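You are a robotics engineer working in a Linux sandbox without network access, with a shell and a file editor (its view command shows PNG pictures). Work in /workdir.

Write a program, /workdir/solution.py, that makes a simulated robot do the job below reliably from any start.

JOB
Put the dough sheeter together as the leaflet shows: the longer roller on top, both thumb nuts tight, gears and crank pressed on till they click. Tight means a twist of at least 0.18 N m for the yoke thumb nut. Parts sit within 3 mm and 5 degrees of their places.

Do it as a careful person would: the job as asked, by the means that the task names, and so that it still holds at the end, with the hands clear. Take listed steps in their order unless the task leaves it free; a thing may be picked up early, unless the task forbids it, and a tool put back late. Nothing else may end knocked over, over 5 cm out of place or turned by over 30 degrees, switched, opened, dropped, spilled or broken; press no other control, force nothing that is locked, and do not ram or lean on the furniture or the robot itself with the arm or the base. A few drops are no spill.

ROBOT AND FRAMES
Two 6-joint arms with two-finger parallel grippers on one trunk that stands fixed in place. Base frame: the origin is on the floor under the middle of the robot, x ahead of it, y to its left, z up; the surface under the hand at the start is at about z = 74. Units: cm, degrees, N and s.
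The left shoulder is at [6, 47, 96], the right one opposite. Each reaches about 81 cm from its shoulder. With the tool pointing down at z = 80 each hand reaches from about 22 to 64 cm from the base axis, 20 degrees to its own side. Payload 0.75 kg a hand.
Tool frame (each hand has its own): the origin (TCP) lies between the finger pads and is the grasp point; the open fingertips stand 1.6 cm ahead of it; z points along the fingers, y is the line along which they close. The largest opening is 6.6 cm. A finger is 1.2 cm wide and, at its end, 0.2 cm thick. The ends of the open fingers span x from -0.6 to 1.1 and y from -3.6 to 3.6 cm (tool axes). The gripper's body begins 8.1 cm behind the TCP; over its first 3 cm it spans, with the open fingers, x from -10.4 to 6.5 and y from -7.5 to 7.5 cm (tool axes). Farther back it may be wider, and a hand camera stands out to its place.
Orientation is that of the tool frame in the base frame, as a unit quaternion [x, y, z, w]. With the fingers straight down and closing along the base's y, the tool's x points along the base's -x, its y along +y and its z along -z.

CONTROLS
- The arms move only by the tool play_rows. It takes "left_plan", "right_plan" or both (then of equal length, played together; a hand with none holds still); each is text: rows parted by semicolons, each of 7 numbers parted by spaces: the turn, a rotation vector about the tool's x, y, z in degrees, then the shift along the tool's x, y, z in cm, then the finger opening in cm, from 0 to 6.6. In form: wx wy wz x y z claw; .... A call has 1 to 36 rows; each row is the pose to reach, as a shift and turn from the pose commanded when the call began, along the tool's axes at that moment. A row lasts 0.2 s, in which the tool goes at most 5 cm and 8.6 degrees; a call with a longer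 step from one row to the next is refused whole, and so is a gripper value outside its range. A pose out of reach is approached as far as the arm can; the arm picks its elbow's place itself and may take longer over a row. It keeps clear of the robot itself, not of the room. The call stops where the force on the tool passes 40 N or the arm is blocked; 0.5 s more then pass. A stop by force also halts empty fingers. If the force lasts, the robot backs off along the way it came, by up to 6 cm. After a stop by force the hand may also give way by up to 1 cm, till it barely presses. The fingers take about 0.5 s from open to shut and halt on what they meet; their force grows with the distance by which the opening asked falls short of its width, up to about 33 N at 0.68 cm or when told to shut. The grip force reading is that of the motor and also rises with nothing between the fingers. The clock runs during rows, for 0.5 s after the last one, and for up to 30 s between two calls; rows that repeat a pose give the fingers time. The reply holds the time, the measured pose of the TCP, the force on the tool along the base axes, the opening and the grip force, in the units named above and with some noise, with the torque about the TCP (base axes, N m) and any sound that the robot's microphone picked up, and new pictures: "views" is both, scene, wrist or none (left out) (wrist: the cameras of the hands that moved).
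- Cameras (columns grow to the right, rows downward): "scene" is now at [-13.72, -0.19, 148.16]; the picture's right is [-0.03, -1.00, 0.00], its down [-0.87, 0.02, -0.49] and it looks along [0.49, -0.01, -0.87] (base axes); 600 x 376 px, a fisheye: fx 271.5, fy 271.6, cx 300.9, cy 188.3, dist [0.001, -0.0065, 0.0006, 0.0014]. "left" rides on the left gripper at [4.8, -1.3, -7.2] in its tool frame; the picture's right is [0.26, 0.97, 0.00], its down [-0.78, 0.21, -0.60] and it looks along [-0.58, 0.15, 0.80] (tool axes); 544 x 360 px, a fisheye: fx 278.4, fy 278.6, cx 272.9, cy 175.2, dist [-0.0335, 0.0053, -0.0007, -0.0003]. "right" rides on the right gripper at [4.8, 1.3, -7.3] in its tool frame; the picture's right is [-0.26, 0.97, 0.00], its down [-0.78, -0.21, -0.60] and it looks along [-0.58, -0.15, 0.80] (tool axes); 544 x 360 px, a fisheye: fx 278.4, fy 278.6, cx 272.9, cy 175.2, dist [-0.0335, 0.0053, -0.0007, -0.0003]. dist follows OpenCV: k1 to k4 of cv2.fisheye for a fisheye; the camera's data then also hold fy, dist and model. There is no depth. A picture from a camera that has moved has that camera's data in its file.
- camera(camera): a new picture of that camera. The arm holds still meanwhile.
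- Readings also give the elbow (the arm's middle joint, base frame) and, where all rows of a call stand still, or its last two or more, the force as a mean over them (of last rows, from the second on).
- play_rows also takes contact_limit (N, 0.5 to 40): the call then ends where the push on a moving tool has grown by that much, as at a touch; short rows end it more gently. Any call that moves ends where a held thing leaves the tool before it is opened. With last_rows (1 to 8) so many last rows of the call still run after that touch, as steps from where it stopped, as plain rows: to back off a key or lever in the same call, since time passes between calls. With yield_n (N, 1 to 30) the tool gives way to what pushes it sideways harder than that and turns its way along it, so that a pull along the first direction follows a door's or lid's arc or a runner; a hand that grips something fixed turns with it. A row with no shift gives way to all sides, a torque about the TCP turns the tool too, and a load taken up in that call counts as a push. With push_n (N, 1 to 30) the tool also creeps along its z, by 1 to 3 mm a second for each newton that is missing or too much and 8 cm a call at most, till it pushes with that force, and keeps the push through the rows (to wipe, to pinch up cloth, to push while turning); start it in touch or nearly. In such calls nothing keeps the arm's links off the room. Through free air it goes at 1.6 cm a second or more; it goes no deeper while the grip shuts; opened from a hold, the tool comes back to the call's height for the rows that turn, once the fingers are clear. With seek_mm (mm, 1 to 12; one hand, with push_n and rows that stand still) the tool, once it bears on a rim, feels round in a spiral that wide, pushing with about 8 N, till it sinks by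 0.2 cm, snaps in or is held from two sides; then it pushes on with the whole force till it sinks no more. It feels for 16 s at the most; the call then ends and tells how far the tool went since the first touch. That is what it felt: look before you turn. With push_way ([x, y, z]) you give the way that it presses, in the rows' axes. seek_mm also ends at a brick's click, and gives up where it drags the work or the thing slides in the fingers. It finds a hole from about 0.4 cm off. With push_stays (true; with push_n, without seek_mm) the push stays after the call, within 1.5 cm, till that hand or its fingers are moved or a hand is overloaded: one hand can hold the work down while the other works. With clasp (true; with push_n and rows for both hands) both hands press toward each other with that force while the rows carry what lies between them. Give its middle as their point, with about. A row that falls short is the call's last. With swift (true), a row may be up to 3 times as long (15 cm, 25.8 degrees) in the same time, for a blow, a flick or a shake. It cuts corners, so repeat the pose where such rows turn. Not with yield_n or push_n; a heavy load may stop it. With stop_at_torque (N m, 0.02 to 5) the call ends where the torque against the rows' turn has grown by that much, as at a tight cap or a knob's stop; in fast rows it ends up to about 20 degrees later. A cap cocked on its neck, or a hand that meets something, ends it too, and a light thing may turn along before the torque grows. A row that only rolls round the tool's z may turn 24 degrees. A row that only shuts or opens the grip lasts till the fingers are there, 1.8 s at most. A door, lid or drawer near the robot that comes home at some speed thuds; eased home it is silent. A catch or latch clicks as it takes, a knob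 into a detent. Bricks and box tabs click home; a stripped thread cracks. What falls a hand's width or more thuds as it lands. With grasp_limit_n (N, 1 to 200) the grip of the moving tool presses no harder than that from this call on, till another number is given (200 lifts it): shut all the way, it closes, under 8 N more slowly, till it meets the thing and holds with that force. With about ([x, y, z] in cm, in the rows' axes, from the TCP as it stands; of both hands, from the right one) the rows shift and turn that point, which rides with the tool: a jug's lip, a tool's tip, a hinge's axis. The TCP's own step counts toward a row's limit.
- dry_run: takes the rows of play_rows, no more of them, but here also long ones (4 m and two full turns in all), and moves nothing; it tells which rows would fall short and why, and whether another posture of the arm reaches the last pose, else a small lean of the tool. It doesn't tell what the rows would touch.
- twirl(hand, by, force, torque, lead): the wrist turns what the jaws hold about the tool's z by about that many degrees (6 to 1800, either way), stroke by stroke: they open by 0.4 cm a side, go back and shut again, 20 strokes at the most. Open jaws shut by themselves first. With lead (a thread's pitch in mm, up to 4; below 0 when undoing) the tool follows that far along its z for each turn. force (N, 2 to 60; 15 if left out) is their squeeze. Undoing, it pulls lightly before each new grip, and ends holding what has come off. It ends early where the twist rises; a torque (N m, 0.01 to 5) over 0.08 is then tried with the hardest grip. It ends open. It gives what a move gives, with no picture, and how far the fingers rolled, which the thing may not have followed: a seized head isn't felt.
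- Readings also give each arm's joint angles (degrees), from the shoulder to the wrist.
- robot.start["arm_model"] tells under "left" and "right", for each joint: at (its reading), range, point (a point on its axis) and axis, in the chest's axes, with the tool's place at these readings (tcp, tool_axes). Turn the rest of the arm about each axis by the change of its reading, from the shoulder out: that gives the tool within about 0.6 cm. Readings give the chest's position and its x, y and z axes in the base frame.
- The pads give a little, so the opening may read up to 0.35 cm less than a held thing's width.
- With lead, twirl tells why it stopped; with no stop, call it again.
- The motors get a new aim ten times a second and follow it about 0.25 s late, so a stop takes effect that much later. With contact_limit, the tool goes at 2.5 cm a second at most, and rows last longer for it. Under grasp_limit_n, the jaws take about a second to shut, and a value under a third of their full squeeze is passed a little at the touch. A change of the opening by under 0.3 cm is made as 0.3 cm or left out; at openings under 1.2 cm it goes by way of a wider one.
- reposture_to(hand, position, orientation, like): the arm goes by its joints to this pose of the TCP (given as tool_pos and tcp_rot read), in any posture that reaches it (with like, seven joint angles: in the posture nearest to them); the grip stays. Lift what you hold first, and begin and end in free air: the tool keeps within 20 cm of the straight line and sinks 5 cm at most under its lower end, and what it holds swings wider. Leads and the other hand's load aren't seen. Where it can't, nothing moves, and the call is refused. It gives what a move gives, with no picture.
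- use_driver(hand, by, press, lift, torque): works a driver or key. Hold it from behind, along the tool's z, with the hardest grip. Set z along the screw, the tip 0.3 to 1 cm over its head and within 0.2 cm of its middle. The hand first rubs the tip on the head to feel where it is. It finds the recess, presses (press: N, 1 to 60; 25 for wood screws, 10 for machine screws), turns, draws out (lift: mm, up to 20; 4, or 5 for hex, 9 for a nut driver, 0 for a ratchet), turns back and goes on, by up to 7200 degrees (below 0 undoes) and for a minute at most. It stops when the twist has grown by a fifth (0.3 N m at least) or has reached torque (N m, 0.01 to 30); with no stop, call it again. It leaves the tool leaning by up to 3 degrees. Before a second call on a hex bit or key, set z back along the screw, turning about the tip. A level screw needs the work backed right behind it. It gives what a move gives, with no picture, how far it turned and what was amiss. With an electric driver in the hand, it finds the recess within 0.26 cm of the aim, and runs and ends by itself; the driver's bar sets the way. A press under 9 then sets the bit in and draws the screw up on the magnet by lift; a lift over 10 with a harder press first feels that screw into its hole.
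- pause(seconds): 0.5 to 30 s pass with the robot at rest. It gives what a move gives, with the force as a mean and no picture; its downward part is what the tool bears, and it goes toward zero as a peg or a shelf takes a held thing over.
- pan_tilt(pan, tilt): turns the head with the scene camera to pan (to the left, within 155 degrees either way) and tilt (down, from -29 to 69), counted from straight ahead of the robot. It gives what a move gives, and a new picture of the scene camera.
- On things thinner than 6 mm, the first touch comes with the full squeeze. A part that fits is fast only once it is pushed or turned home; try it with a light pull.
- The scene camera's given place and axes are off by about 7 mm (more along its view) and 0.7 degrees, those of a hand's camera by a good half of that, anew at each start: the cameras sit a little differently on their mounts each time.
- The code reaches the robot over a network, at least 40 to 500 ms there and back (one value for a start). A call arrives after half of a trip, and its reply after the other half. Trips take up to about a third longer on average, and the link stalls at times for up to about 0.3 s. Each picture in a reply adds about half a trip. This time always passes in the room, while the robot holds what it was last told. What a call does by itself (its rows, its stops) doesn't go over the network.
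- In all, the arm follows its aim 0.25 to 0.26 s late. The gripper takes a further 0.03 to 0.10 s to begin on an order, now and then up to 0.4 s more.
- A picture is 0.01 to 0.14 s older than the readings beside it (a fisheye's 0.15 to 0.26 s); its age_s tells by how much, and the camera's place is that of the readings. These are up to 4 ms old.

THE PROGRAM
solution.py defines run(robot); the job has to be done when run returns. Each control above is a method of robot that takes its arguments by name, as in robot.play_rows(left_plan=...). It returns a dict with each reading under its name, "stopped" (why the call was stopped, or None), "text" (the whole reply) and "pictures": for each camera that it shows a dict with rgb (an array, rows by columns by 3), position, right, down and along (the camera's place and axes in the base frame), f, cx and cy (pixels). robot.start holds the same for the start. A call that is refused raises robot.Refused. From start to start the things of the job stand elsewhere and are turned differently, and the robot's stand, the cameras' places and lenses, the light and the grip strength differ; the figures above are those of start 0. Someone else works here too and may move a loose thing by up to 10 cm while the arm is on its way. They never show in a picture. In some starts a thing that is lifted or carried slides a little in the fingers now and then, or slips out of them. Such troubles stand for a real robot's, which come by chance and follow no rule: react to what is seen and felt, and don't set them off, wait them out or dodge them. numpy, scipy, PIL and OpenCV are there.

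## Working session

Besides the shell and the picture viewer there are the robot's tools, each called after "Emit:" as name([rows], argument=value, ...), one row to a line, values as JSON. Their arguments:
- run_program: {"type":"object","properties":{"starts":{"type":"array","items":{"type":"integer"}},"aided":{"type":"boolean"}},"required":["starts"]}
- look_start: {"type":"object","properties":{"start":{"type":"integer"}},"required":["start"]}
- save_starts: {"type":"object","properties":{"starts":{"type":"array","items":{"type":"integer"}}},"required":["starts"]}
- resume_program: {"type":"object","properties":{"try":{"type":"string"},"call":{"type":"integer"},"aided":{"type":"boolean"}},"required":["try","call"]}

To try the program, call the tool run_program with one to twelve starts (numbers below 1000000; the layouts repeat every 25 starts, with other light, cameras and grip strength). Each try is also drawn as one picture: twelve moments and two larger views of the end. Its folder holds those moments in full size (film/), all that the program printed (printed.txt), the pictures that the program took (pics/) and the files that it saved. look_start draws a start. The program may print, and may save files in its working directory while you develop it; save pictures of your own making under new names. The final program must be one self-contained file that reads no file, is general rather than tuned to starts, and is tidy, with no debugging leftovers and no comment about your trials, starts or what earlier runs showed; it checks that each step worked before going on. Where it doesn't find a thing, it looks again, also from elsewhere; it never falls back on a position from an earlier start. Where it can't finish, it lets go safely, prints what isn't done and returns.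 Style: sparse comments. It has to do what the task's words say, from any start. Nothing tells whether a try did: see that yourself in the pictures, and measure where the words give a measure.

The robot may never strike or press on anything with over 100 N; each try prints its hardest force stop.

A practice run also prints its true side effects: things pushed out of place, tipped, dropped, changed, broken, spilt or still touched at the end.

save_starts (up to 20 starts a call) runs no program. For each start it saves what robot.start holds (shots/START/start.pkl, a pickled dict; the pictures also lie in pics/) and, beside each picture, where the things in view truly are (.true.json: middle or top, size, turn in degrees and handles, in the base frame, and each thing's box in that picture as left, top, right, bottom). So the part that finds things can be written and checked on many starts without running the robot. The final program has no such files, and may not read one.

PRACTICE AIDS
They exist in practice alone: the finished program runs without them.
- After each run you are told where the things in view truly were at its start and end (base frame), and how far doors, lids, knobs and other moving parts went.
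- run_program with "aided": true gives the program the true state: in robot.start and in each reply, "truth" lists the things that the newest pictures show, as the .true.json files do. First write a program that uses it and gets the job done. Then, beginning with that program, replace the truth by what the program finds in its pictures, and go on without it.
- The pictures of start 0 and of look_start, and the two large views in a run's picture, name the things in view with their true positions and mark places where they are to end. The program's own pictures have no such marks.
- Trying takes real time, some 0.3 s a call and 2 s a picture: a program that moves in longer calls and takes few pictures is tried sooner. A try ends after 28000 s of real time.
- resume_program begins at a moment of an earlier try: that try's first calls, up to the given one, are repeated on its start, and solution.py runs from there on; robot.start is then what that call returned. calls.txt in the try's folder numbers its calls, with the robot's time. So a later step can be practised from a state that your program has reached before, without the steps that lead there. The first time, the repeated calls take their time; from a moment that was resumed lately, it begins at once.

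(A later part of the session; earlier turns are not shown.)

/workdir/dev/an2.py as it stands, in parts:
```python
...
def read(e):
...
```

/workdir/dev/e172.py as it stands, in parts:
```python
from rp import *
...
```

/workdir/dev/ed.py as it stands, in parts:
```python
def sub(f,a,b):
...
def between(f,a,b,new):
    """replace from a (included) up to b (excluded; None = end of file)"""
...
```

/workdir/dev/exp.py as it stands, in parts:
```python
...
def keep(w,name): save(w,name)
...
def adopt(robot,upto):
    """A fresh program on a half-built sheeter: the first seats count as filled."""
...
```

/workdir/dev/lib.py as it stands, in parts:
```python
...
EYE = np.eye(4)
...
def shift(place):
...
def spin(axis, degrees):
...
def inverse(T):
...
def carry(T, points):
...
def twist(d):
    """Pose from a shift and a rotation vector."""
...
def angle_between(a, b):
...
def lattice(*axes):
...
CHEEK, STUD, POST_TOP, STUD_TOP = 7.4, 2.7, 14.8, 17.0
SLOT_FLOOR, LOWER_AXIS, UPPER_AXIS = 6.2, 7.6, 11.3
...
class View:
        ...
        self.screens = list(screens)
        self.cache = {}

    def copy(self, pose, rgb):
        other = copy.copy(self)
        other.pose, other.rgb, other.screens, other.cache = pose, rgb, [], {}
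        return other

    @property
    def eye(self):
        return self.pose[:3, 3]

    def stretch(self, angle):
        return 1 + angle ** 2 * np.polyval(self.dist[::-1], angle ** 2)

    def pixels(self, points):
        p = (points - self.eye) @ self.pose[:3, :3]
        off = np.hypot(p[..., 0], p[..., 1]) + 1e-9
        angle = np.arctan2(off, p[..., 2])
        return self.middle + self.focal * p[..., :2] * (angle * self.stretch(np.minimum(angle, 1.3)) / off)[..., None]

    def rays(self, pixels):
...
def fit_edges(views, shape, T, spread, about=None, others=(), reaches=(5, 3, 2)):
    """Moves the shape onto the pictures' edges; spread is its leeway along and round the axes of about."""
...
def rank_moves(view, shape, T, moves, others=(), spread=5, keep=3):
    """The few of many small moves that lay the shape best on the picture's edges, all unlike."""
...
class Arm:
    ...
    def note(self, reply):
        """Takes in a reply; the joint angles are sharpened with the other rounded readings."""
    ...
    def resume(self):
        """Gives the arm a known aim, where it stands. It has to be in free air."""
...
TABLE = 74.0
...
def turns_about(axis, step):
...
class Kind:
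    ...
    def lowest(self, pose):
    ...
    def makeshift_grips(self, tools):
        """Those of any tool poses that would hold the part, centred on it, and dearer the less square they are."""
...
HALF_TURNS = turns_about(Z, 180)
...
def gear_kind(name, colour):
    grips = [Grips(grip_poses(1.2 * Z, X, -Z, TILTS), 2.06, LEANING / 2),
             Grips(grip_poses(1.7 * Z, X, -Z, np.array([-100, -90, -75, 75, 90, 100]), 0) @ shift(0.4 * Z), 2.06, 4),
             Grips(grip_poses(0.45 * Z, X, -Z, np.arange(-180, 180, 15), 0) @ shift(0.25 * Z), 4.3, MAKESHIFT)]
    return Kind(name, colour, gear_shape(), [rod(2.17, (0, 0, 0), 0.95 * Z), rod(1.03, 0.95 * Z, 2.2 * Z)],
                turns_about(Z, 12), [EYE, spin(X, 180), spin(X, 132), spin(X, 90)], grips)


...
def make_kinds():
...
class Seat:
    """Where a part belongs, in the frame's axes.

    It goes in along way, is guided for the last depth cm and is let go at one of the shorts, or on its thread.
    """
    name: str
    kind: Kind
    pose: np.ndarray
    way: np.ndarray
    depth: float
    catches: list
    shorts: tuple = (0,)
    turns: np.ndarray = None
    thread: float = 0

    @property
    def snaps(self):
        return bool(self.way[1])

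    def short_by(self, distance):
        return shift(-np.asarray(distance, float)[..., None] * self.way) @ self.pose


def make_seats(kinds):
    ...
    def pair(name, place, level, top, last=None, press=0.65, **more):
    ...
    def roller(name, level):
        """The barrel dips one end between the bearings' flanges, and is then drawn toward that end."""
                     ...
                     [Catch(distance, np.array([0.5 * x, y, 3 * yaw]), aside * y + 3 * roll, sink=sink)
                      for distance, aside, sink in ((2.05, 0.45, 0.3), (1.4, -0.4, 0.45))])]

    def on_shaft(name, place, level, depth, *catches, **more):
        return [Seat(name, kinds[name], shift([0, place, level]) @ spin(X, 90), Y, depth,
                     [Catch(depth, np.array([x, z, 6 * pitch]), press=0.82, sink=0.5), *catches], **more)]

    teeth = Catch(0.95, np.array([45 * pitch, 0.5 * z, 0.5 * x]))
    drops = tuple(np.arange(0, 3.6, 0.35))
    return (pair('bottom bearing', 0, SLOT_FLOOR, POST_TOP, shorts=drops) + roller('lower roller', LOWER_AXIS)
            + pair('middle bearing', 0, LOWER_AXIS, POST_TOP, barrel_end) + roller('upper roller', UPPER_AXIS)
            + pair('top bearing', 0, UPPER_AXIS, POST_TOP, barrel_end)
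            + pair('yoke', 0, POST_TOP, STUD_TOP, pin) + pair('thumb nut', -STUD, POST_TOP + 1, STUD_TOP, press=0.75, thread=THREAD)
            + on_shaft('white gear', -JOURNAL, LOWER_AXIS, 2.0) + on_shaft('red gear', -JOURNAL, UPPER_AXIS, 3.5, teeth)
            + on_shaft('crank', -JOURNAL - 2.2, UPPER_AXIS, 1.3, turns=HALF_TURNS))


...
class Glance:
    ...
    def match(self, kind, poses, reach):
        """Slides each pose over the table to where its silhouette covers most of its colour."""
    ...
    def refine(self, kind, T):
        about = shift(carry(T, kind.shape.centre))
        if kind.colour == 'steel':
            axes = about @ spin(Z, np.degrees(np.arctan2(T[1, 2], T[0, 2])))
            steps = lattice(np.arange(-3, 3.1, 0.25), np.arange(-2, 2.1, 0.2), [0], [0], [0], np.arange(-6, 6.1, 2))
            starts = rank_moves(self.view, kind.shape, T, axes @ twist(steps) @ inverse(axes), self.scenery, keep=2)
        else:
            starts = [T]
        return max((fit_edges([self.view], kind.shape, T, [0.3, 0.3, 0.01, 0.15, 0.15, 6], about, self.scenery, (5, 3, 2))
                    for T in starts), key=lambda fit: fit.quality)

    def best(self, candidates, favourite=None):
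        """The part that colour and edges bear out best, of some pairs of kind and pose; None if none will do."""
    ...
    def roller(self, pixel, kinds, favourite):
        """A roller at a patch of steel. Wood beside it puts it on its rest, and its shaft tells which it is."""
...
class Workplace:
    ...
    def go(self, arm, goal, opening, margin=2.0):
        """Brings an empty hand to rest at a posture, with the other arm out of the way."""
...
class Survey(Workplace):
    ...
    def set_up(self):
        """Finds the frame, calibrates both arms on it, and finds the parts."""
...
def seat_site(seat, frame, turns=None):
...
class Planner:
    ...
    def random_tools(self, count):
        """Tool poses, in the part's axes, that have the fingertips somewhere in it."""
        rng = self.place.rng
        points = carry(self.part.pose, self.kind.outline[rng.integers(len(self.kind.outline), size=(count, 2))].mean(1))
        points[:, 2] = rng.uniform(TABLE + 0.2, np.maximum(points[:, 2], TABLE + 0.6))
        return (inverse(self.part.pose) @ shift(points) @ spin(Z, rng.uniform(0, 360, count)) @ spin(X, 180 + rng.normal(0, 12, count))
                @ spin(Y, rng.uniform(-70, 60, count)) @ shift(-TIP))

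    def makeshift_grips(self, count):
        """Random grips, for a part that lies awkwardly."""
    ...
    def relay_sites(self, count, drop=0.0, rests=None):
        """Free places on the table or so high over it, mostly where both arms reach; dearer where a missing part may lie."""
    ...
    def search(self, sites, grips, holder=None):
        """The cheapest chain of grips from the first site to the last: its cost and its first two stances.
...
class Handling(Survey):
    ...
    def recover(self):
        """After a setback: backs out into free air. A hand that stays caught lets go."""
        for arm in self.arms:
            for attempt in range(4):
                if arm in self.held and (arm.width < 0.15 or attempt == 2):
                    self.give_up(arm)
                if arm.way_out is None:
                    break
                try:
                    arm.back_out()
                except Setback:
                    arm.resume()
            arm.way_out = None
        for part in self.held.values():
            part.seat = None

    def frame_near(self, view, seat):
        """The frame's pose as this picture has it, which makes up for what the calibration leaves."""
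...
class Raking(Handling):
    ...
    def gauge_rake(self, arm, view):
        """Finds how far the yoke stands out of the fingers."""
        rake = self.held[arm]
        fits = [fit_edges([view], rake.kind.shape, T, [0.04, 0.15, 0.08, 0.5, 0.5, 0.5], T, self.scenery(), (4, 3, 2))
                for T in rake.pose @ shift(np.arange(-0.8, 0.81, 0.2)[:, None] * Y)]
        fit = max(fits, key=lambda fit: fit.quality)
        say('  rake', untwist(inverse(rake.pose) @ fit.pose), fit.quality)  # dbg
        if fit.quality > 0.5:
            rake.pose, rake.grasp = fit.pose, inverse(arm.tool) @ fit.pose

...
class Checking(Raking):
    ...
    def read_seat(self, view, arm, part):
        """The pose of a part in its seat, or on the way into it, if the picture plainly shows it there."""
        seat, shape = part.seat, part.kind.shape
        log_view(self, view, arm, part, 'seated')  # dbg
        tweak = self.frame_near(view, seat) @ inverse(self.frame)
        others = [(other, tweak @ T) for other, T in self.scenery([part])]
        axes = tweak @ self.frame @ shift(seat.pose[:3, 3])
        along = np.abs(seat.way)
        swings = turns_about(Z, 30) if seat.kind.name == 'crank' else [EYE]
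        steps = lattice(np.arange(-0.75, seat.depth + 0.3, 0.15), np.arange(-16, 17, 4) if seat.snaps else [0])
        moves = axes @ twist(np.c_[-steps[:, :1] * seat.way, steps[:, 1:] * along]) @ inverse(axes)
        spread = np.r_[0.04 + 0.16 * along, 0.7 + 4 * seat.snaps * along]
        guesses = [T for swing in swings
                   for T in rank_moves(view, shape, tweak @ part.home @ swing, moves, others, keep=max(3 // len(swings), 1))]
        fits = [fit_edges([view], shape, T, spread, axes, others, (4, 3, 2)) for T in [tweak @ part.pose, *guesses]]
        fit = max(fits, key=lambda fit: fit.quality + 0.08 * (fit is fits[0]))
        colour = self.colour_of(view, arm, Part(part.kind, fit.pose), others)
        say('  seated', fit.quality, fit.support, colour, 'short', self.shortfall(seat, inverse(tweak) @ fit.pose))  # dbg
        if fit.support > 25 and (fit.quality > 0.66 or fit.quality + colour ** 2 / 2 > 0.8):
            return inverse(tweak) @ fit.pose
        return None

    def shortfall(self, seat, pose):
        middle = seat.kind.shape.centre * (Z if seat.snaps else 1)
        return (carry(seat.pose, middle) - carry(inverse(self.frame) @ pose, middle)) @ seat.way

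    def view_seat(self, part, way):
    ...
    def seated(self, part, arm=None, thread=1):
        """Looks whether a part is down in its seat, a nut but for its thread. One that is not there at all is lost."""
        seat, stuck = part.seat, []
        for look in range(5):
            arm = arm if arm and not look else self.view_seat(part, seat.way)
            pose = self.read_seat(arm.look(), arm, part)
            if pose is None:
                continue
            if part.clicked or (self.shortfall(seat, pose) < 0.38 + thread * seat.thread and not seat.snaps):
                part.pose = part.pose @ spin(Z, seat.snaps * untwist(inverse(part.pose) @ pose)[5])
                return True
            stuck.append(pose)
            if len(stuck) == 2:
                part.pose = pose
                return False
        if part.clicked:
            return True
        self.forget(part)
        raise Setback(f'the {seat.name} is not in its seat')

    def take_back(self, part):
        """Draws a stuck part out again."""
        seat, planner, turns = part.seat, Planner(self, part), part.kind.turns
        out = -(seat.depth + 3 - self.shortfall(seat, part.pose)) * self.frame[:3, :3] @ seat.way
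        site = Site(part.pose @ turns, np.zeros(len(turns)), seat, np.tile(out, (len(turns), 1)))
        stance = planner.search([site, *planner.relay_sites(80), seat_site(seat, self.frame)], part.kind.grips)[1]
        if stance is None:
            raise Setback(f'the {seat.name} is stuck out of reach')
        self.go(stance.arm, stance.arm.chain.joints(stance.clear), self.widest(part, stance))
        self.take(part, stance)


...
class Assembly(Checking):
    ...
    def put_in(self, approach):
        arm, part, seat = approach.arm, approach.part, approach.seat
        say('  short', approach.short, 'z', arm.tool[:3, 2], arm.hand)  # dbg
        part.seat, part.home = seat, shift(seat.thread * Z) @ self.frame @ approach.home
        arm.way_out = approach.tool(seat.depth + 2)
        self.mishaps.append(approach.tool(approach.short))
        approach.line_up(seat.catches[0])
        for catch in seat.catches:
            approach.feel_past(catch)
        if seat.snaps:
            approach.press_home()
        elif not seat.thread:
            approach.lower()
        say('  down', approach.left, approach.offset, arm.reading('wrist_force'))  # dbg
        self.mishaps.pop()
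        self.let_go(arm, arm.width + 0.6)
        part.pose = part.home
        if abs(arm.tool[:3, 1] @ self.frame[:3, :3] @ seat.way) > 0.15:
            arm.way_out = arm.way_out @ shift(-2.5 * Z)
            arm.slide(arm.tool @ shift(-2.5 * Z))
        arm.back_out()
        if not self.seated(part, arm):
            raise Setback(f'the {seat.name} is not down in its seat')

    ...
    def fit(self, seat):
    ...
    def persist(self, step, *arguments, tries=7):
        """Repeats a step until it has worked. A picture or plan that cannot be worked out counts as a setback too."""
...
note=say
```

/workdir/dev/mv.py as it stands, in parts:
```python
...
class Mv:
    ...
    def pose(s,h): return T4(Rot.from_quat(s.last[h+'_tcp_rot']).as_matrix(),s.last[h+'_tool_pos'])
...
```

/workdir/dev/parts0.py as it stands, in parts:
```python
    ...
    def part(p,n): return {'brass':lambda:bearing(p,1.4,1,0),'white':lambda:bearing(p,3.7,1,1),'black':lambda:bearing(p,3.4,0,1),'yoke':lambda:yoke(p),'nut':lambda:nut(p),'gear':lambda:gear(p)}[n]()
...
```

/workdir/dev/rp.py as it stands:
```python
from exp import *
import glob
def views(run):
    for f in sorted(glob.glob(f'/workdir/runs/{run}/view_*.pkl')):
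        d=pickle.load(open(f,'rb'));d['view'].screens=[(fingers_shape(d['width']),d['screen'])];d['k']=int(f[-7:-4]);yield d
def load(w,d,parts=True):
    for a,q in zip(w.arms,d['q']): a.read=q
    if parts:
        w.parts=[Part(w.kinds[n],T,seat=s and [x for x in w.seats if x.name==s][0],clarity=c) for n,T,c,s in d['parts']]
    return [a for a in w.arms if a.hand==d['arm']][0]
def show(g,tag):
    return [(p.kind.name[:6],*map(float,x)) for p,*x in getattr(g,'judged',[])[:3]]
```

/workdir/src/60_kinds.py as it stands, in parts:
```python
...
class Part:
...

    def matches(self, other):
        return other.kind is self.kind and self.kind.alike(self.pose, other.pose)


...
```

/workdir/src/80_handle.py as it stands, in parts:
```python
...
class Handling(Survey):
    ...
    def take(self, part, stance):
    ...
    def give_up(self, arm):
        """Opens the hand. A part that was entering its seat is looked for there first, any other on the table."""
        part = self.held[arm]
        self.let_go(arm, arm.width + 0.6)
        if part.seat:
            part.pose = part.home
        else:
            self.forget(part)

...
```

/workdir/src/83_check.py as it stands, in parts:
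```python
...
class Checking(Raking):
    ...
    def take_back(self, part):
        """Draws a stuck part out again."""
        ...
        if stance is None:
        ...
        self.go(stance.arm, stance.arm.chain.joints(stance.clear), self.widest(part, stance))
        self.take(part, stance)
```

View /workdir/tmp/a.png

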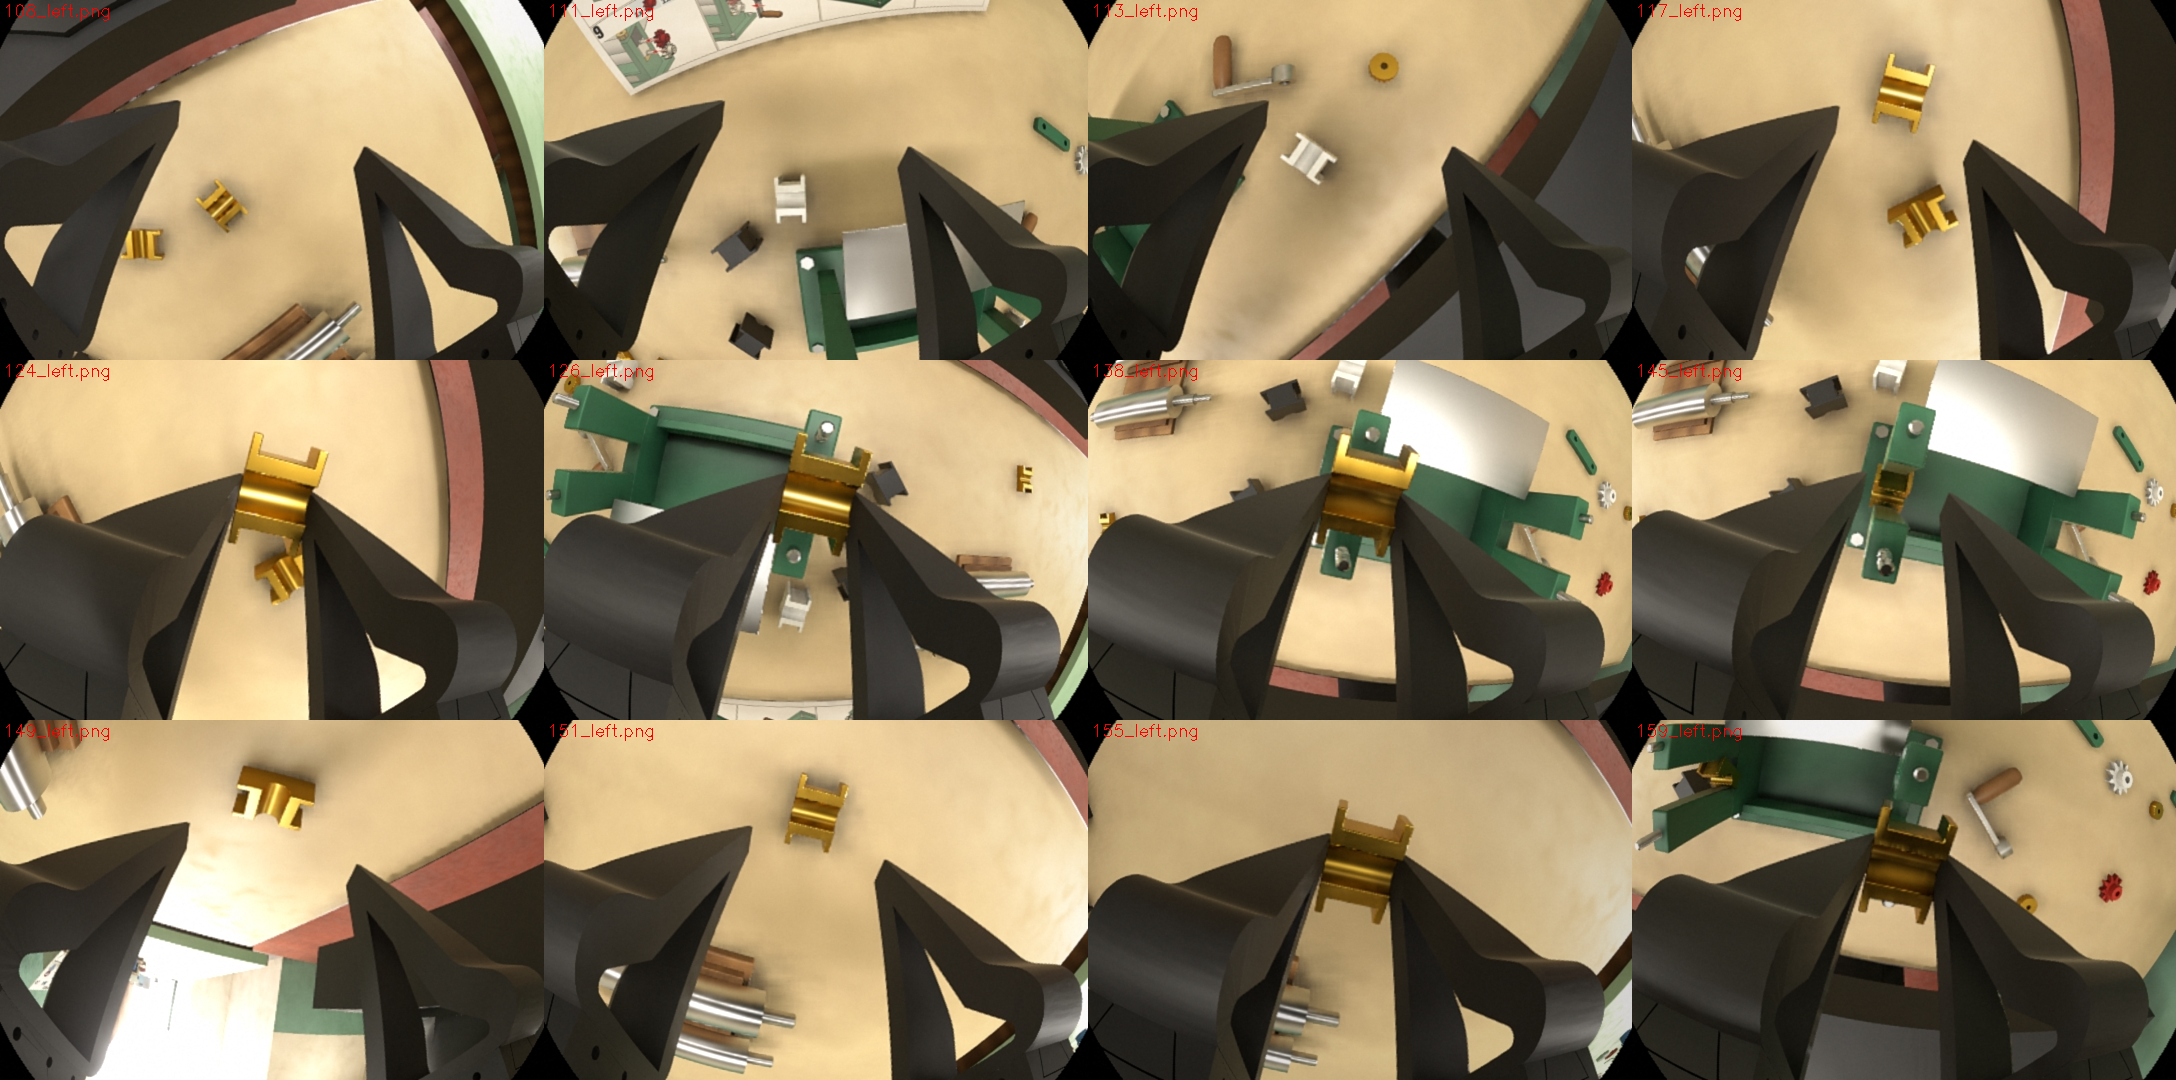

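```bash
cd /workdir/dev; cat > s1.py <<'EOF'
from rp import *
import re,collections
S=collections.defaultdict(list)
for run in sorted(r for r in os.listdir('../runs') if r[:3] in ('051','053','054','058')):
    L=open(f'../runs/{run}/log.txt').read().split('\n');seat=None;k=0
    for i,l in enumerate(L):
        m=re.match(r'== checkpoint s(\d+)',l)
        if m: seat=int(m[1])
        if l.startswith('  down'): k=0
        if l.startswith('  seated'):
            q,sup,col,_,sh=l.split()[1:6]
            S[(['brass','brass','roller','white','white','roller','black','black','yoke','yoke','nut','nut','gear','gear','crank'][seat],min(k,1))].append((float(q),float(col),float(sh),float(sup)));k+=1
for key,v in sorted(S.items()):
    v=np.array(v);ok=(v[:,3]>25)&((v[:,0]>.66)|(v[:,0]+v[:,1]**2/2>.8))
    print(key,len(v),'ok',ok.sum(),'q',np.percentile(v[:,0],[0,5,25,50,90]).round(2),'col',np.percentile(v[:,1],[5,25,50]).round(2),'short',np.percentile(v[ok,2],[0,5,50,95,100]).round(2) if ok.any() else '')
EOF
python s1.py; grep -h "^  down" ../runs/05[348]*/log.txt | head -3; grep -h -B3 "does not go down" ../runs/05[348]*/log.txt ../runs/048*/log.txt | cut -c1-170
```

```text
('black', 0) 95 ok 93 q [0.55 0.63 0.68 0.69 0.73] col [0.58 0.87 0.92] short [-0.08 -0.05  0.01  0.11  0.16]
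('black', 1) 2 ok 2 q [0.68 0.68 0.69 0.7  0.71] col [0.85 0.86 0.88] short [0.03 0.03 0.04 0.04 0.04]
('brass', 0) 96 ok 53 q [0.   0.   0.   0.59 0.66] col [0.   0.   0.79] short [-0.19 -0.15 -0.06  0.07  0.17]
('brass', 1) 44 ok 43 q [0.53 0.55 0.59 0.62 0.66] col [0.75 0.88 0.93] short [-0.14 -0.09  0.    0.09  0.1 ]
('crank', 0) 47 ok 47 q [0.66 0.66 0.68 0.7  0.73] col [0.77 0.89 0.9 ] short [-0.12 -0.08  0.01  0.18  0.32]
('crank', 1) 59 ok 59 q [0.63 0.65 0.67 0.68 0.71] col [0.87 0.89 0.91] short [-0.05 -0.04  0.02  0.23  0.32]
('gear', 0) 94 ok 93 q [0.59 0.61 0.64 0.66 0.69] col [0.32 0.59 0.76] short [-0.02  0.01  0.1   0.27  0.32]
('gear', 1) 6 ok 1 q [0.18 0.18 0.21 0.28 0.46] col [0. 0. 0.] short [-0.01 -0.01 -0.01 -0.01 -0.01]
('nut', 0) 95 ok 95 q [0.6  0.63 0.67 0.69 0.75] col [0.86 0.89 0.91] short [0.1  0.57 0.65 0.73 0.79]
('nut', 1) 192 ok 192 q [0.62 0.64 0.67 0.68 0.73] col [0.83 0.86 0.87] short [-0.08 -0.01  0.16  0.7   0.73]
('roller', 0) 96 ok 96 q [0.51 0.62 0.67 0.69 0.74] col [0.76 0.85 0.88] short [-0.23 -0.09  0.    0.12  2.64]
('roller', 1) 4 ok 4 q [0.58 0.58 0.58 0.6  0.63] col [0.81 0.82 0.84] short [0.   0.   0.04 0.06 0.06]
('white', 0) 96 ok 85 q [0.   0.29 0.48 0.51 0.56] col [0.56 0.91 0.93] short [-0.06 -0.04  0.06  0.17  0.22]
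('white', 1) 12 ok 11 q [0.45 0.48 0.55 0.57 0.67] col [0.68 0.8  0.92] short [-0.02 -0.01  0.03  0.06  0.06]
('yoke', 0) 94 ok 94 q [0.63 0.66 0.7  0.71 0.74] col [0.94 0.96 0.97] short [-0.15 -0.11 -0.    0.08  0.15]
  down 2.55 [-0.01 -0.05  2.55 -0.   -0.14 -0.08] [-0.5 -1.   0.8]
  down 1.57 [ 0.04 -0.04  1.57  0.12 -0.27 -0.26] [0.8 0.1 0.6]
  down 0.0 [ 0.09 -0.    0.    0.17 -0.48  0.1 ] [-1.8  1.3  2.5]
  feel 2.05 left 1.54 [ 0.01  0.52  1.54  3.04 -0.26  0.29] [-2.   2.3 -0.1]
  feel 2.05 left 1.54 [ 0.01  0.52  1.54  3.04 -0.26  0.29] [-2.   2.3 -0.1]
  feel 1.4 left 0.8 [0.26 0.15 0.8  2.32 0.26 1.46] [-7.7 13.7  4.2]
SETBACK lower roller the lower roller does not go down call 124
--
  feel 1.7 left 1.37 [ 0.02 -0.09  1.37 -0.57 -0.01 -0.29] [-6.8 13.4  3.9]
  feel 1.7 left 1.37 [ 0.02 -0.09  1.37 -0.57 -0.01 -0.29] [-6.8 13.4  3.9]
  feel 1.7 left 1.37 [ 0.02 -0.09  1.37 -0.57 -0.01 -0.29] [-6.8 13.4  3.9]
SETBACK right top bearing the right top bearing does not go down call 243
--
  feel 1.7 left 1.2 [ 0.   -0.05  1.2  -0.97 -0.25 -0.11] [0.6 1.6 2.5]
  feel 1.7 left 1.2 [ 0.   -0.05  1.2  -0.97 -0.25 -0.11] [0.6 1.6 2.5]
  feel 1.7 left 1.2 [ 0.   -0.05  1.2  -0.97 -0.25 -0.11] [0.6 1.6 2.5]
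SETBACK right middle bearing the right middle bearing does not go down call 259
--
  feel 1.4 left 1.05 [ 0.08 -0.09  1.05  4.19 -0.46 -0.7 ] [-0.2  1.7  3.6]
  feel 1.4 left 1.05 [ 0.08 -0.09  1.05  4.19 -0.46 -0.7 ] [-0.2  1.7  3.6]
  feel 1.4 left 1.05 [ 0.08 -0.09  1.05  4.19 -0.46 -0.7 ] [-0.2  1.7  3.6]
SETBACK lower roller the lower roller does not go down call 143
--
  feel 1.4 left 1.08 [ 0.02  0.03  1.08  3.36 -0.38  0.13] [4.3 4.8 0.3]
  feel 1.4 left 1.08 [ 0.02  0.03  1.08  3.36 -0.38  0.13] [4.3 4.8 0.3]
  feel 1.4 left 1.08 [ 0.02  0.03  1.08  3.36 -0.38  0.13] [4.3 4.8 0.3]
SETBACK upper roller the upper roller does not go down call 261
```

```bash
cd /workdir/dev; cat > /tmp/e.py <<'EOF'
from ed import *
sub('60_kinds.py','''    It goes in along way, is guided for the last depth cm and is let go at one of the shorts, or on its thread.
''','''    It goes in along way, is guided for the last depth cm and is let go at one of the shorts, or on its thread.
    Once let go, it may come to rest turned by one of the swings.
''')
sub('60_kinds.py','''    turns: np.ndarray = None
    thread: float = 0
''','''    turns: np.ndarray = None
    swings: tuple = ()
    thread: float = 0
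''')
sub('60_kinds.py','''    drops = tuple(np.arange(0, 3.6, 0.35))
    return (pair('bottom bearing', 0, SLOT_FLOOR, POST_TOP, shorts=drops) + roller('lower roller', LOWER_AXIS)''',
'''    drops = tuple(np.arange(0, 3.6, 0.35))
    tumbles = shift(0.7 * Z) @ spin(X, np.array([60, 90, 120, 180, 240, 270, 300])) @ shift(-0.7 * Z)
    return (pair('bottom bearing', 0, SLOT_FLOOR, POST_TOP, shorts=drops, swings=tumbles) + roller('lower roller', LOWER_AXIS)''')
sub('60_kinds.py','''1.3, turns=HALF_TURNS))''','''1.3, turns=HALF_TURNS, swings=turns_about(Z, 30)[1:]))''')
sub('60_kinds.py','''    def short_by(self, distance):''','''    @property
    def middle(self):
        """The point of the part that stays put when it swings."""
        return self.kind.shape.centre * (Z if self.snaps else 1)

    def short_by(self, distance):''')
between('83_check.py','''        axes = tweak @ self.frame @ shift(seat.pose[:3, 3])''','''        fit = max(fits''','''        axes = tweak @ self.frame @ shift(carry(seat.pose, seat.middle))
        turning = seat.snaps or len(seat.swings) > 0
        steps = lattice(np.arange(-0.75, seat.depth + 0.3, 0.15), np.arange(-16, 17, 4) if turning else [0])
        moves = axes @ twist(np.c_[-steps[:, :1] * seat.way, steps[:, 1:] * Y]) @ inverse(axes)
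        spread = np.r_[0.04 + 0.16 * np.abs(seat.way), 0.7 + 4 * turning * Y]
        guesses = [T for swing in (EYE, *seat.swings)
                   for T in rank_moves(view, shape, tweak @ part.home @ swing, moves, others, keep=3 if swing is EYE else 1)]
        fits = [fit_edges([view], shape, T, spread, axes, others, (4, 3, 2)) for T in [tweak @ part.pose, *guesses]]
''')
sub('83_check.py','''        middle = seat.kind.shape.centre * (Z if seat.snaps else 1)
        return (carry(seat.pose, middle) - carry(inverse(self.frame) @ pose, middle)) @ seat.way
''','''        return (carry(seat.pose, seat.middle) - carry(inverse(self.frame) @ pose, seat.middle)) @ seat.way
''')
sub('83_check.py','''            if part.clicked or (self.shortfall(seat, pose) < 0.38 + thread * seat.thread and not seat.snaps):
''','''            down = self.shortfall(seat, pose) < 0.38 + thread * seat.thread and angle_between(pose[:3, 2], part.home[:3, 2]) < 25
            if part.clicked or (down and not seat.snaps):
''')
sub('83_check.py','''self.shortfall(seat, inverse(tweak) @ fit.pose))  # dbg''','''self.shortfall(seat, inverse(tweak) @ fit.pose), 'tilt', angle_between(fit.pose[:3, 2], part.home[:3, 2]))  # dbg''')
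sub('83_check.py','''        stance = planner.search([site, *planner.relay_sites(80), seat_site(seat, self.frame)], part.kind.grips)[1]
''','''        sites = [site, *planner.relay_sites(80), seat_site(seat, self.frame)]
        stance = planner.search(sites, part.kind.grips)[1] or planner.search(sites, part.kind.grips + planner.makeshift_grips(60000))[1]
''')
sub('72_plan.py','''        points[:, 2] = rng.uniform(TABLE + 0.2, np.maximum(points[:, 2], TABLE + 0.6))
''','''        floor = max(TABLE, self.kind.lowest(self.part.pose))
        points[:, 2] = rng.uniform(floor + 0.2, np.maximum(points[:, 2], floor + 0.6))
''')
sub('85_job.py','''        if not self.seated(part, arm):
''','''        if not self.seated(part, None if len(seat.shorts) > 1 else arm):
''')
sub('80_handle.py','''        """After a setback: backs out into free air. A hand that stays caught lets go."""''',
'''        """After a setback: backs out into free air. A hand that stays caught lets go.

        A small part that has snagged may have turned in the fingers unseen, so its grip no longer counts as steady.
        """''')
sub('80_handle.py','''            part.seat = None

    def frame_near''','''            part.steady &= not part.seat or part.kind.shape.radius > 3.5
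            part.seat = None

    def frame_near''')
sub('65_spot.py','''        about = shift(carry(T, kind.shape.centre))
        if kind.colour''','''        about, starts, spread = shift(carry(T, kind.shape.centre)), [T], [0.3, 0.3, 0.01, 0.15, 0.15, 6]
        if kind.colour''')
sub('65_spot.py','''        else:
            starts = [T]
        return max((fit_edges([self.view], kind.shape, T, [0.3, 0.3, 0.01, 0.15, 0.15, 6], about, self.scenery, (5, 3, 2))
                    for T in starts), key=lambda fit: fit.quality)
''','''        elif 'gear' in kind.name and abs(T[2, 2]) < 0.9:
            starts, spread = T @ spin(Z, np.array([0, 12, -12])), [0.3, 0.3, 0.05, 2, 2, 6]
        return max((fit_edges([self.view], kind.shape, T, spread, about, self.scenery, (5, 3, 2)) for T in starts),
                   key=lambda fit: fit.quality)
''')
sub('60_kinds.py','spin(X, 132)','spin(X, 133)')
EOF
PYTHONPATH=. python /tmp/e.py; python build.py; python - <<'EOF'
import sys;sys.path.insert(0,'.')
from lib import *
print({k:round(float(v.shape.radius),1) for k,v in make_kinds().items()})
EOF
timeout 300 python e172.py | cut -c1-200 | tail -6; grep -n "def angle_between" -A4 ../src/10_space.py
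```

```text
3060 lines
{'bottom bearing': 2.2, 'middle bearing': 2.8, 'top bearing': 2.7, 'lower roller': 9.8, 'upper roller': 10.5, 'yoke': 4.1, 'thumb nut': 1.4, 'white gear': 2.4, 'red gear': 2.4, 'crank': 5.0, 'roller rest': 8.6}
20 27 [ 20.88 -10.57  75.51] [(array([ 20.9, -10.6,  75.5]), np.float64(-0.68), 1.57, 0.57, 0.84, 0.95), (array([ 21.2, -10.9,  76.1]), np.float64(-0.0), 1.34, 0.38, 0.82, 0.93), (array([ 21.6, -10.7,
21 31 [ 20.91 -10.57  75.5 ] [(array([ 20.9, -10.6,  75.5]), np.float64(-0.69), 1.57, 0.57, 0.79, 0.99), (array([ 20.8, -10.5,  75.5]), np.float64(-0.69), 1.56, 0.56, 0.8, 0.99), (array([ 21.5, -10.4,
24 46 None [] 0
26 15 [ 21.03 -10.67  75.47] [(array([ 21. , -10.7,  75.5]), np.float64(-0.69), 1.72, 0.64, 0.84, 0.91), (array([ 21.1, -10.7,  75.5]), np.float64(-0.69), 1.71, 0.63, 0.83, 0.91), (array([ 20.9, -10.6
27 26 [ 21.02 -10.62  75.49] [(array([ 21. , -10.6,  75.5]), np.float64(-0.68), 1.6, 0.6, 0.83, 0.92), (array([ 20.9, -10.9,  76.1]), np.float64(-0.02), 1.25, 0.38, 0.83, 0.83), (array([ 21.2, -10.2, 
38 23 [ 20.94 -10.68  75.5 ] [(array([ 20.9, -10.7,  75.5]), np.float64(-0.69), 1.62, 0.62, 0.85, 0.9), (array([ 20.8, -10.6,  75.5]), np.float64(-0.7), 1.51, 0.54, 0.82, 0.9), (array([ 21.2, -10.4,  
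75:def angle_between(a, b):
76-    return np.degrees(np.arccos(np.clip((unit(a) * unit(b)).sum(-1), -1, 1)))
77-
78-
79-def lattice(*axes):
```

```bash
cd /workdir/dev; cat > c10.py <<'EOF'
from rp import *
import lib,os
lib.log_view=lambda *a,**k:None
last=[];lib.say=lambda *a:last.append(a)
R=sorted(r for r in os.listdir('../runs') if r[:3] in ('053','054','058'))[int(sys.argv[1])::2]
for run in R:
    w=resume(f'{run}/ck_s14.pkl',None);out=[];seen=0
    for d in views(run):
        if d['tag']!='seated' or d['target'] is None: continue
        nm=d['parts'][d['target']][0]
        if nm not in ('bottom bearing','crank') or (nm=='crank' and seen): continue
        seen+=nm=='crank'
        arm=load(w,d);c=w.parts[d['target']];c.home=c.pose;t=time.process_time()
        T=w.read_seat(d['view'],arm,c);a=last[-1]
        el=90-angle_between(d['view'].eye-c.centre,Z)
        if a[1]>0: out.append(f"{nm[:2]}[el{el:.0f} q{a[1]:.2f} c{a[3]:.2f} s{a[5]:.2f} t{a[7]:.0f}{' NONE' if T is None else ''}]")
    print(run,*out,f'{time.process_time()-t:.1f}s',flush=True)
EOF
export OMP_NUM_THREADS=1 OPENBLAS_NUM_THREADS=1; timeout 500 python c10.py 0 > ../tmp/b1a.txt 2>&1 & timeout 500 python c10.py 1 > ../tmp/b1b.txt 2>&1; wait; sort ../tmp/b1a.txt ../tmp/b1b.txt
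cat > ../solution.py <<'EOF'
import sys; sys.path.insert(0,'/workdir/dev')
from exp import *
def run(robot):
    w=adopt(robot,1)
    w.set_up();w.done=[];keep(w,'x')
    try: w.persist(w.fit,w.seats[0],tries=3);note('ok')
    except Setback as e: note(e)
EOF
```

```text
053_start137 bo[el82 q0.57 c0.91 s-0.09 t1] bo[el76 q0.68 c0.81 s-0.14 t174] cr[el30 q0.71 c0.93 s-0.02 t1] 0.4s
053_start138 bo[el40 q0.58 c0.92 s0.04 t0] bo[el66 q0.57 c0.82 s-0.11 t1 NONE] bo[el33 q0.68 c0.95 s-0.04 t0] cr[el61 q0.73 c0.81 s-0.12 t1] 0.4s
053_start139 bo[el71 q0.62 c0.86 s-0.00 t0] bo[el19 q0.63 c0.92 s0.05 t1] cr[el5 q0.69 c0.91 s0.04 t1] 0.4s
053_start140 bo[el76 q0.67 c0.87 s-0.10 t1] bo[el75 q0.67 c0.81 s0.13 t3] cr[el7 q0.73 c0.91 s0.07 t1] 0.4s
053_start141 bo[el76 q0.59 c0.83 s-0.11 t0] bo[el32 q0.53 c0.91 s-0.01 t1] cr[el5 q0.72 c0.90 s0.35 t1] 0.4s
053_start142 bo[el32 q0.61 c0.64 s-0.09 t6] bo[el27 q0.66 c0.92 s0.05 t1] bo[el76 q0.64 c0.86 s0.03 t1] cr[el41 q0.68 c0.92 s0.04 t0] 0.4s
053_start143 bo[el38 q0.66 c0.91 s-0.00 t0] bo[el77 q0.64 c0.86 s-0.06 t1] cr[el69 q0.73 c0.70 s-0.08 t0] 0.4s
053_start144 bo[el27 q0.57 c0.96 s0.05 t0] bo[el69 q0.65 c0.73 s-0.08 t1] cr[el30 q0.67 c0.94 s-0.01 t0] 0.4s
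053_start145 bo[el78 q0.73 c0.90 s-0.04 t177] bo[el31 q0.63 c0.88 s-0.03 t1] cr[el40 q0.68 c0.94 s-0.04 t1] 0.4s
053_start146 bo[el84 q0.65 c0.94 s-0.02 t4] bo[el72 q0.67 c0.87 s-0.08 t1] cr[el80 q0.69 c0.92 s-0.01 t0] 0.4s
053_start147 bo[el77 q0.65 c0.88 s-0.12 t1] bo[el84 q0.68 c0.94 s-0.03 t6] cr[el69 q0.70 c0.92 s-0.02 t0] 0.5s
053_start154 bo[el38 q0.66 c0.95 s0.00 t1] bo[el16 q0.63 c0.91 s-0.05 t0] cr[el9 q0.72 c0.92 s0.21 t1] 0.4s
054_start148 bo[el57 q0.61 c0.94 s-0.09 t2] bo[el79 q0.71 c0.90 s0.09 t7] cr[el70 q0.69 c0.93 s-0.01 t0] 0.4s
054_start149 bo[el87 q0.65 c0.97 s-0.01 t6] bo[el84 q0.64 c0.95 s-0.03 t3] cr[el5 q0.70 c0.91 s-0.02 t1] 0.3s
054_start150 bo[el45 q0.62 c0.97 s-0.04 t2] bo[el76 q0.62 c0.84 s-0.05 t2] cr[el75 q0.73 c0.76 s-0.08 t0] 0.4s
054_start151 bo[el35 q0.59 c0.95 s-0.05 t1] bo[el38 q0.60 c0.88 s-0.04 t1] cr[el60 q0.73 c0.58 s-0.08 t1] 0.4s
054_start152 bo[el69 q0.64 c0.59 s-0.05 t1 NONE] bo[el30 q0.55 c0.97 s-0.03 t1] bo[el76 q0.62 c0.77 s-0.05 t1] cr[el78 q0.66 c0.94 s-0.02 t0] 0.5s
054_start153 bo[el64 q0.69 c0.79 s-0.52 t121 NONE] bo[el16 q0.66 c0.92 s-0.01 t1] cr[el11 q0.71 c0.91 s0.01 t0] 0.4s
054_start155 bo[el16 q0.64 c0.93 s0.03 t0] bo[el72 q0.64 c0.87 s-0.11 t0] cr[el22 q0.67 c0.90 s-0.01 t1] 0.4s
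054_start156 bo[el82 q0.61 c0.95 s-0.01 t9] bo[el57 q0.43 c0.36 s-0.00 t0 NONE] bo[el31 q0.66 c0.84 s0.04 t1] cr[el7 q0.70 c0.92 s0.09 t1] 0.4s
054_start157 bo[el86 q0.65 c0.96 s0.02 t6] bo[el73 q0.65 c0.85 s-0.09 t0] cr[el4 q0.72 c0.87 s-0.01 t0] 0.4s
054_start158 bo[el27 q0.58 c0.89 s0.05 t0] bo[el77 q0.67 c0.82 s-0.01 t0] cr[el70 q0.70 c0.92 s-0.02 t1] 0.4s
054_start159 bo[el76 q0.67 c0.81 s-0.04 t1] bo[el74 q0.68 c0.76 s-0.20 t173] cr[el5 q0.67 c0.92 s-0.02 t1] 0.4s
054_start160 bo[el76 q0.69 c0.77 s-0.26 t179 NONE] bo[el48 q0.61 c0.95 s-0.08 t0] cr[el13 q0.69 c0.90 s0.09 t1] 0.4s
058_start161 bo[el76 q0.60 c0.86 s-0.08 t0] bo[el84 q0.65 c0.94 s0.07 t8] cr[el5 q0.70 c0.91 s-0.04 t1] 0.5s
058_start162 bo[el82 q0.62 c0.92 s-0.12 t4] bo[el77 q0.69 c0.82 s-0.14 t1] cr[el39 q0.67 c0.91 s0.02 t0] 0.5s
058_start163 bo[el36 q0.63 c0.95 s-0.03 t1] bo[el64 q0.67 c0.81 s-0.68 t164 NONE] cr[el53 q0.65 c0.90 s-0.01 t1] 0.5s
058_start164 bo[el74 q0.65 c0.88 s-0.07 t0] bo[el28 q0.66 c0.95 s-0.10 t2] cr[el18 q0.69 c0.88 s0.03 t1] 0.5s
058_start165 bo[el75 q0.57 c0.84 s-0.09 t0] bo[el52 q0.65 c0.96 s-0.04 t2] cr[el20 q0.67 c0.86 s-0.01 t1] 0.5s
058_start166 bo[el76 q0.61 c0.84 s-0.13 t0] bo[el58 q0.33 c0.00 s8.20 t139 NONE] bo[el38 q0.65 c0.73 s0.10 t1] cr[el20 q0.71 c0.85 s0.02 t1] 0.8s
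058_start167 bo[el57 q0.40 c0.21 s-0.06 t1 NONE] bo[el44 q0.64 c0.74 s0.03 t2] bo[el75 q0.61 c0.71 s-0.14 t0] cr[el47 q0.68 c0.90 s-0.00 t0] 0.4s
058_start168 bo[el61 q0.67 c0.81 s-0.06 t0 NONE] bo[el41 q0.68 c0.80 s0.06 t1] bo[el75 q0.69 c0.84 s-0.33 t174] cr[el23 q0.72 c0.88 s0.02 t1] 0.5s
058_start169 bo[el50 q0.66 c0.90 s-0.08 t0] bo[el83 q0.74 c0.96 s-0.19 t179] cr[el40 q0.68 c0.92 s-0.00 t0] 0.5s
058_start170 bo[el77 q0.61 c0.79 s0.04 t1] bo[el45 q0.59 c0.82 s-0.00 t1] cr[el38 q0.68 c0.93 s0.04 t1] 0.4s
058_start171 bo[el82 q0.67 c0.94 s-0.19 t5] bo[el86 q0.66 c0.95 s-0.01 t7] cr[el55 q0.71 c0.92 s-0.03 t1] 0.5s
058_start179 bo[el32 q0.56 c0.97 s-0.01 t1] bo[el36 q0.66 c0.96 s-0.03 t1] cr[el67 q0.71 c0.95 s0.02 t0] 0.4s
```

Emit:
resume_program(try="059_start181", call=115)

```text
start 181: the program ran to its end; ended at 632 s after 87 calls; force stops 0; side effects: none; picture: runs/062_start181/film.png
truly, at the start (base frame, cm): brass bottom bearing middle [29.4, 39.0, 74.7], turned -30.0 degrees; brass bottom bearing middle [30.0, 46.4, 74.7], turned -77.0 degrees; white middle bearing middle [30.5, -5.6, 75.9], turned -84.0 degrees; white middle bearing middle [51.1, 19.7, 75.9], turned 86.0 degrees; black top bearing middle [37.2, 25.5, 75.7], turned -46.0 degrees; black top bearing middle [47.1, 25.0, 75.7], turned -148.0 degrees; lower sheeter roller middle [44.9, 41.9, 76.6], turned 8.0 degrees; upper sheeter roller middle [52.6, 42.3, 76.6], turned -172.0 degrees; green sheeter yoke middle [54.4, -38.8, 74.5], turned -11.0 degrees; green sheeter yoke middle [54.8, -13.5, 74.5], turned 156.0 degrees; yoke thumb nut middle [31.4, -15.5, 74.6], turned -33.0 degrees; yoke thumb nut middle [50.8, -31.5, 74.6], turned 89.0 degrees; white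 sheeter gear middle [51.0, -21.6, 75.1], turned -177.0 degrees; red sheeter gear middle [37.1, -28.5, 75.1], turned 76.0 degrees; sheeter crank middle [41.0, -8.4, 75.0], turned 49.0 degrees; roller rest middle [48.6, 43.4, 74.7], turned -82.0 degrees
truly, at the end (base frame, cm): brass bottom bearing middle [40.0, 17.5, 80.9], turned 90.0 degrees; brass bottom bearing middle [30.0, 46.4, 74.7], turned -77.0 degrees; white middle bearing middle [30.5, -5.6, 75.9], turned -84.0 degrees; white middle bearing middle [51.1, 19.7, 75.9], turned 86.0 degrees; black top bearing middle [37.2, 25.5, 75.7], turned -46.0 degrees; black top bearing middle [47.1, 25.0, 75.7], turned -148.0 degrees; lower sheeter roller middle [44.9, 41.9, 76.6], turned 8.0 degrees; upper sheeter roller middle [52.6, 42.3, 76.6], turned -172.0 degrees; green sheeter yoke middle [54.4, -38.8, 74.5], turned -11.0 degrees; green sheeter yoke middle [54.8, -13.5, 74.5], turned 156.0 degrees; yoke thumb nut middle [31.4, -15.5, 74.6], turned -33.0 degrees; yoke thumb nut middle [50.8, -31.5, 74.6], turned 89.0 degrees; white sheeter gear middle [51.0, -21.6, 75.1], turned -177.0 degrees; red sheeter gear middle [37.1, -28.5, 75.1], turned 76.0 degrees; sheeter crank middle [41.0, -8.4, 75.0], turned 49.0 degrees; roller rest middle [48.6, 43.4, 74.7], turned -82.0 degrees
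ok
```

```bash
cd /workdir; cat runs/062_start181/log.txt | cut -c1-200; cp tmp/final_v2.py solution.py; cd dev; cat v1.py
```

```text
== checkpoint cal after call 40
== checkpoint x after call 67
  [view 25 seated]
  frame [ 0.    0.01 -0.01 -0.09 -0.05 -0.04] q 0.72 442.8
  seated 0.63 83.72 0.86 short 0.6 tilt 54.64
  [view 26 seated]
  frame [-0.02  0.04  0.   -0.15 -0.06 -0.29] q 0.69 333.99
  seated 0.65 111.67 0.91 short 0.66 tilt 58.32
  at part [ 0.01  0.05 -0.06  0.02  0.16 -0.22] open 4.7
  width 2.2 of 2.3 z [ 0.85  0.02 -0.52] [-3.1  3.5  2.5]
  [view 27 hold]
  hold  [-0.05  0.    0.   -0.05 -0.19 -0.15] q 0.59 | loose [-0.07  0.01  0.01 -0.23 -1.56 -0.14] 0.62
  [view 28 hold]
  hold  [-0.03  0.01 -0.02 -0.06 -0.04  0.24] q 0.65 | loose [-0.01  0.   -0.07 -0.21 -0.2   0.23] 0.64
  frame [ 0.04 -0.03  0.02 -0.08  0.07 -0.12] q 0.71 305.97
  short 1.4 z [ 0.  0. -1.] left
  lined up [0.04 0.   9.05 0.01 0.02 0.21]
  feel 8.6 left 7.84 [ 0.01 -0.03  7.84 -0.06  0.05  0.06] [ 0.9 -0.7  1.7]
  feel 8.6 left 7.84 [ 0.01 -0.03  7.84 -0.06  0.05  0.06] [ 0.9 -0.7  1.7]
  feel 8.6 left 7.84 [ 0.01 -0.03  7.84 -0.06  0.05  0.06] [ 0.9 -0.7  1.7]
  feel 8.6 left 7.84 [ 0.01 -0.03  7.84 -0.06  0.05  0.06] [ 0.9 -0.7  1.7]
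  down 1.45 [ 0.01  0.01  1.45  0.39  0.11 -0.22] [ 1.3 -0.9  1.5]
  [view 29 seated]
  frame [ 0.01  0.    0.   -0.07  0.08 -0.02] q 0.68 548.64
  seated 0.6 98.32 0.93 short -0.04 tilt 0.94
ok
from rp import *
# python v1.py run k,k,k [half] : logged views with the parts as believed
run=sys.argv[1];ks=eval('['+sys.argv[2]+']');half=int(sys.argv[3]) if len(sys.argv)>3 else 0
w=resume(f'{run}/ck_cal.pkl',None);ims=[]
for d in views(run):
    if d['k'] not in ks: continue
    arm=load(w,d);v=d['view'];t=w.parts[d['target']] if d['target'] is not None else None
    if d.get('held'): t=w.parts[d['held'][0]];t.pose=arm.tool@d['held'][1]
    items=[(p.kind.shape,p.pose,(255,0,255),w.scenery([p])) for p in w.parts if half==0 or p is t]
    im=draw(v,items,at=t.centre,half=half,size=390,rot=False) if half and t else draw(v,items,sc=1.15,rot=False)
    cv2.putText(im,f'{d["k"]} {d.get("tag")}',(4,16),0,.55,(255,255,0),2);ims.append(im)
cv2.imwrite('../tmp/a.png',tile(ims,min(len(ims),5 if half else 3)))
```

```bash
cd /workdir/dev; cat > /tmp/e.py <<'EOF'
from ed import *
sub('60_kinds.py','[60, 90, 120, 180, 240, 270, 300]','[60, 90, 120, -60, -90, -120]')
sub('80_handle.py','''        """After a setback: backs out into free air. A hand that stays caught lets go.

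        A small part that has snagged may have turned in the fingers unseen, so its grip no longer counts as steady.
        """''','''        """After a setback: backs out into free air. A hand that stays caught lets go."""''')
sub('80_handle.py','''            part.steady &= not part.seat or part.kind.shape.radius > 3.5
            part.seat = None
''','''            if part.seat:
                part.withdraw()
''')
sub('60_kinds.py','''    def matches(self, other):''','''    def withdraw(self):
        """It has come out of a seat where it snagged; a small part may have turned in the fingers unseen."""
        self.seat, self.steady = None, self.steady and self.kind.shape.radius > 3.5

    def matches(self, other):''')
sub('83_check.py','''        self.take(part, stance)
''','''        self.take(part, stance)
        part.withdraw()
''')
EOF
PYTHONPATH=. python /tmp/e.py; python build.py; cp full.py ../solution.py; df -h /workdir | tail -1
```

```text
3062 lines
/dev/vda        252G   22G   60G  27% /
```

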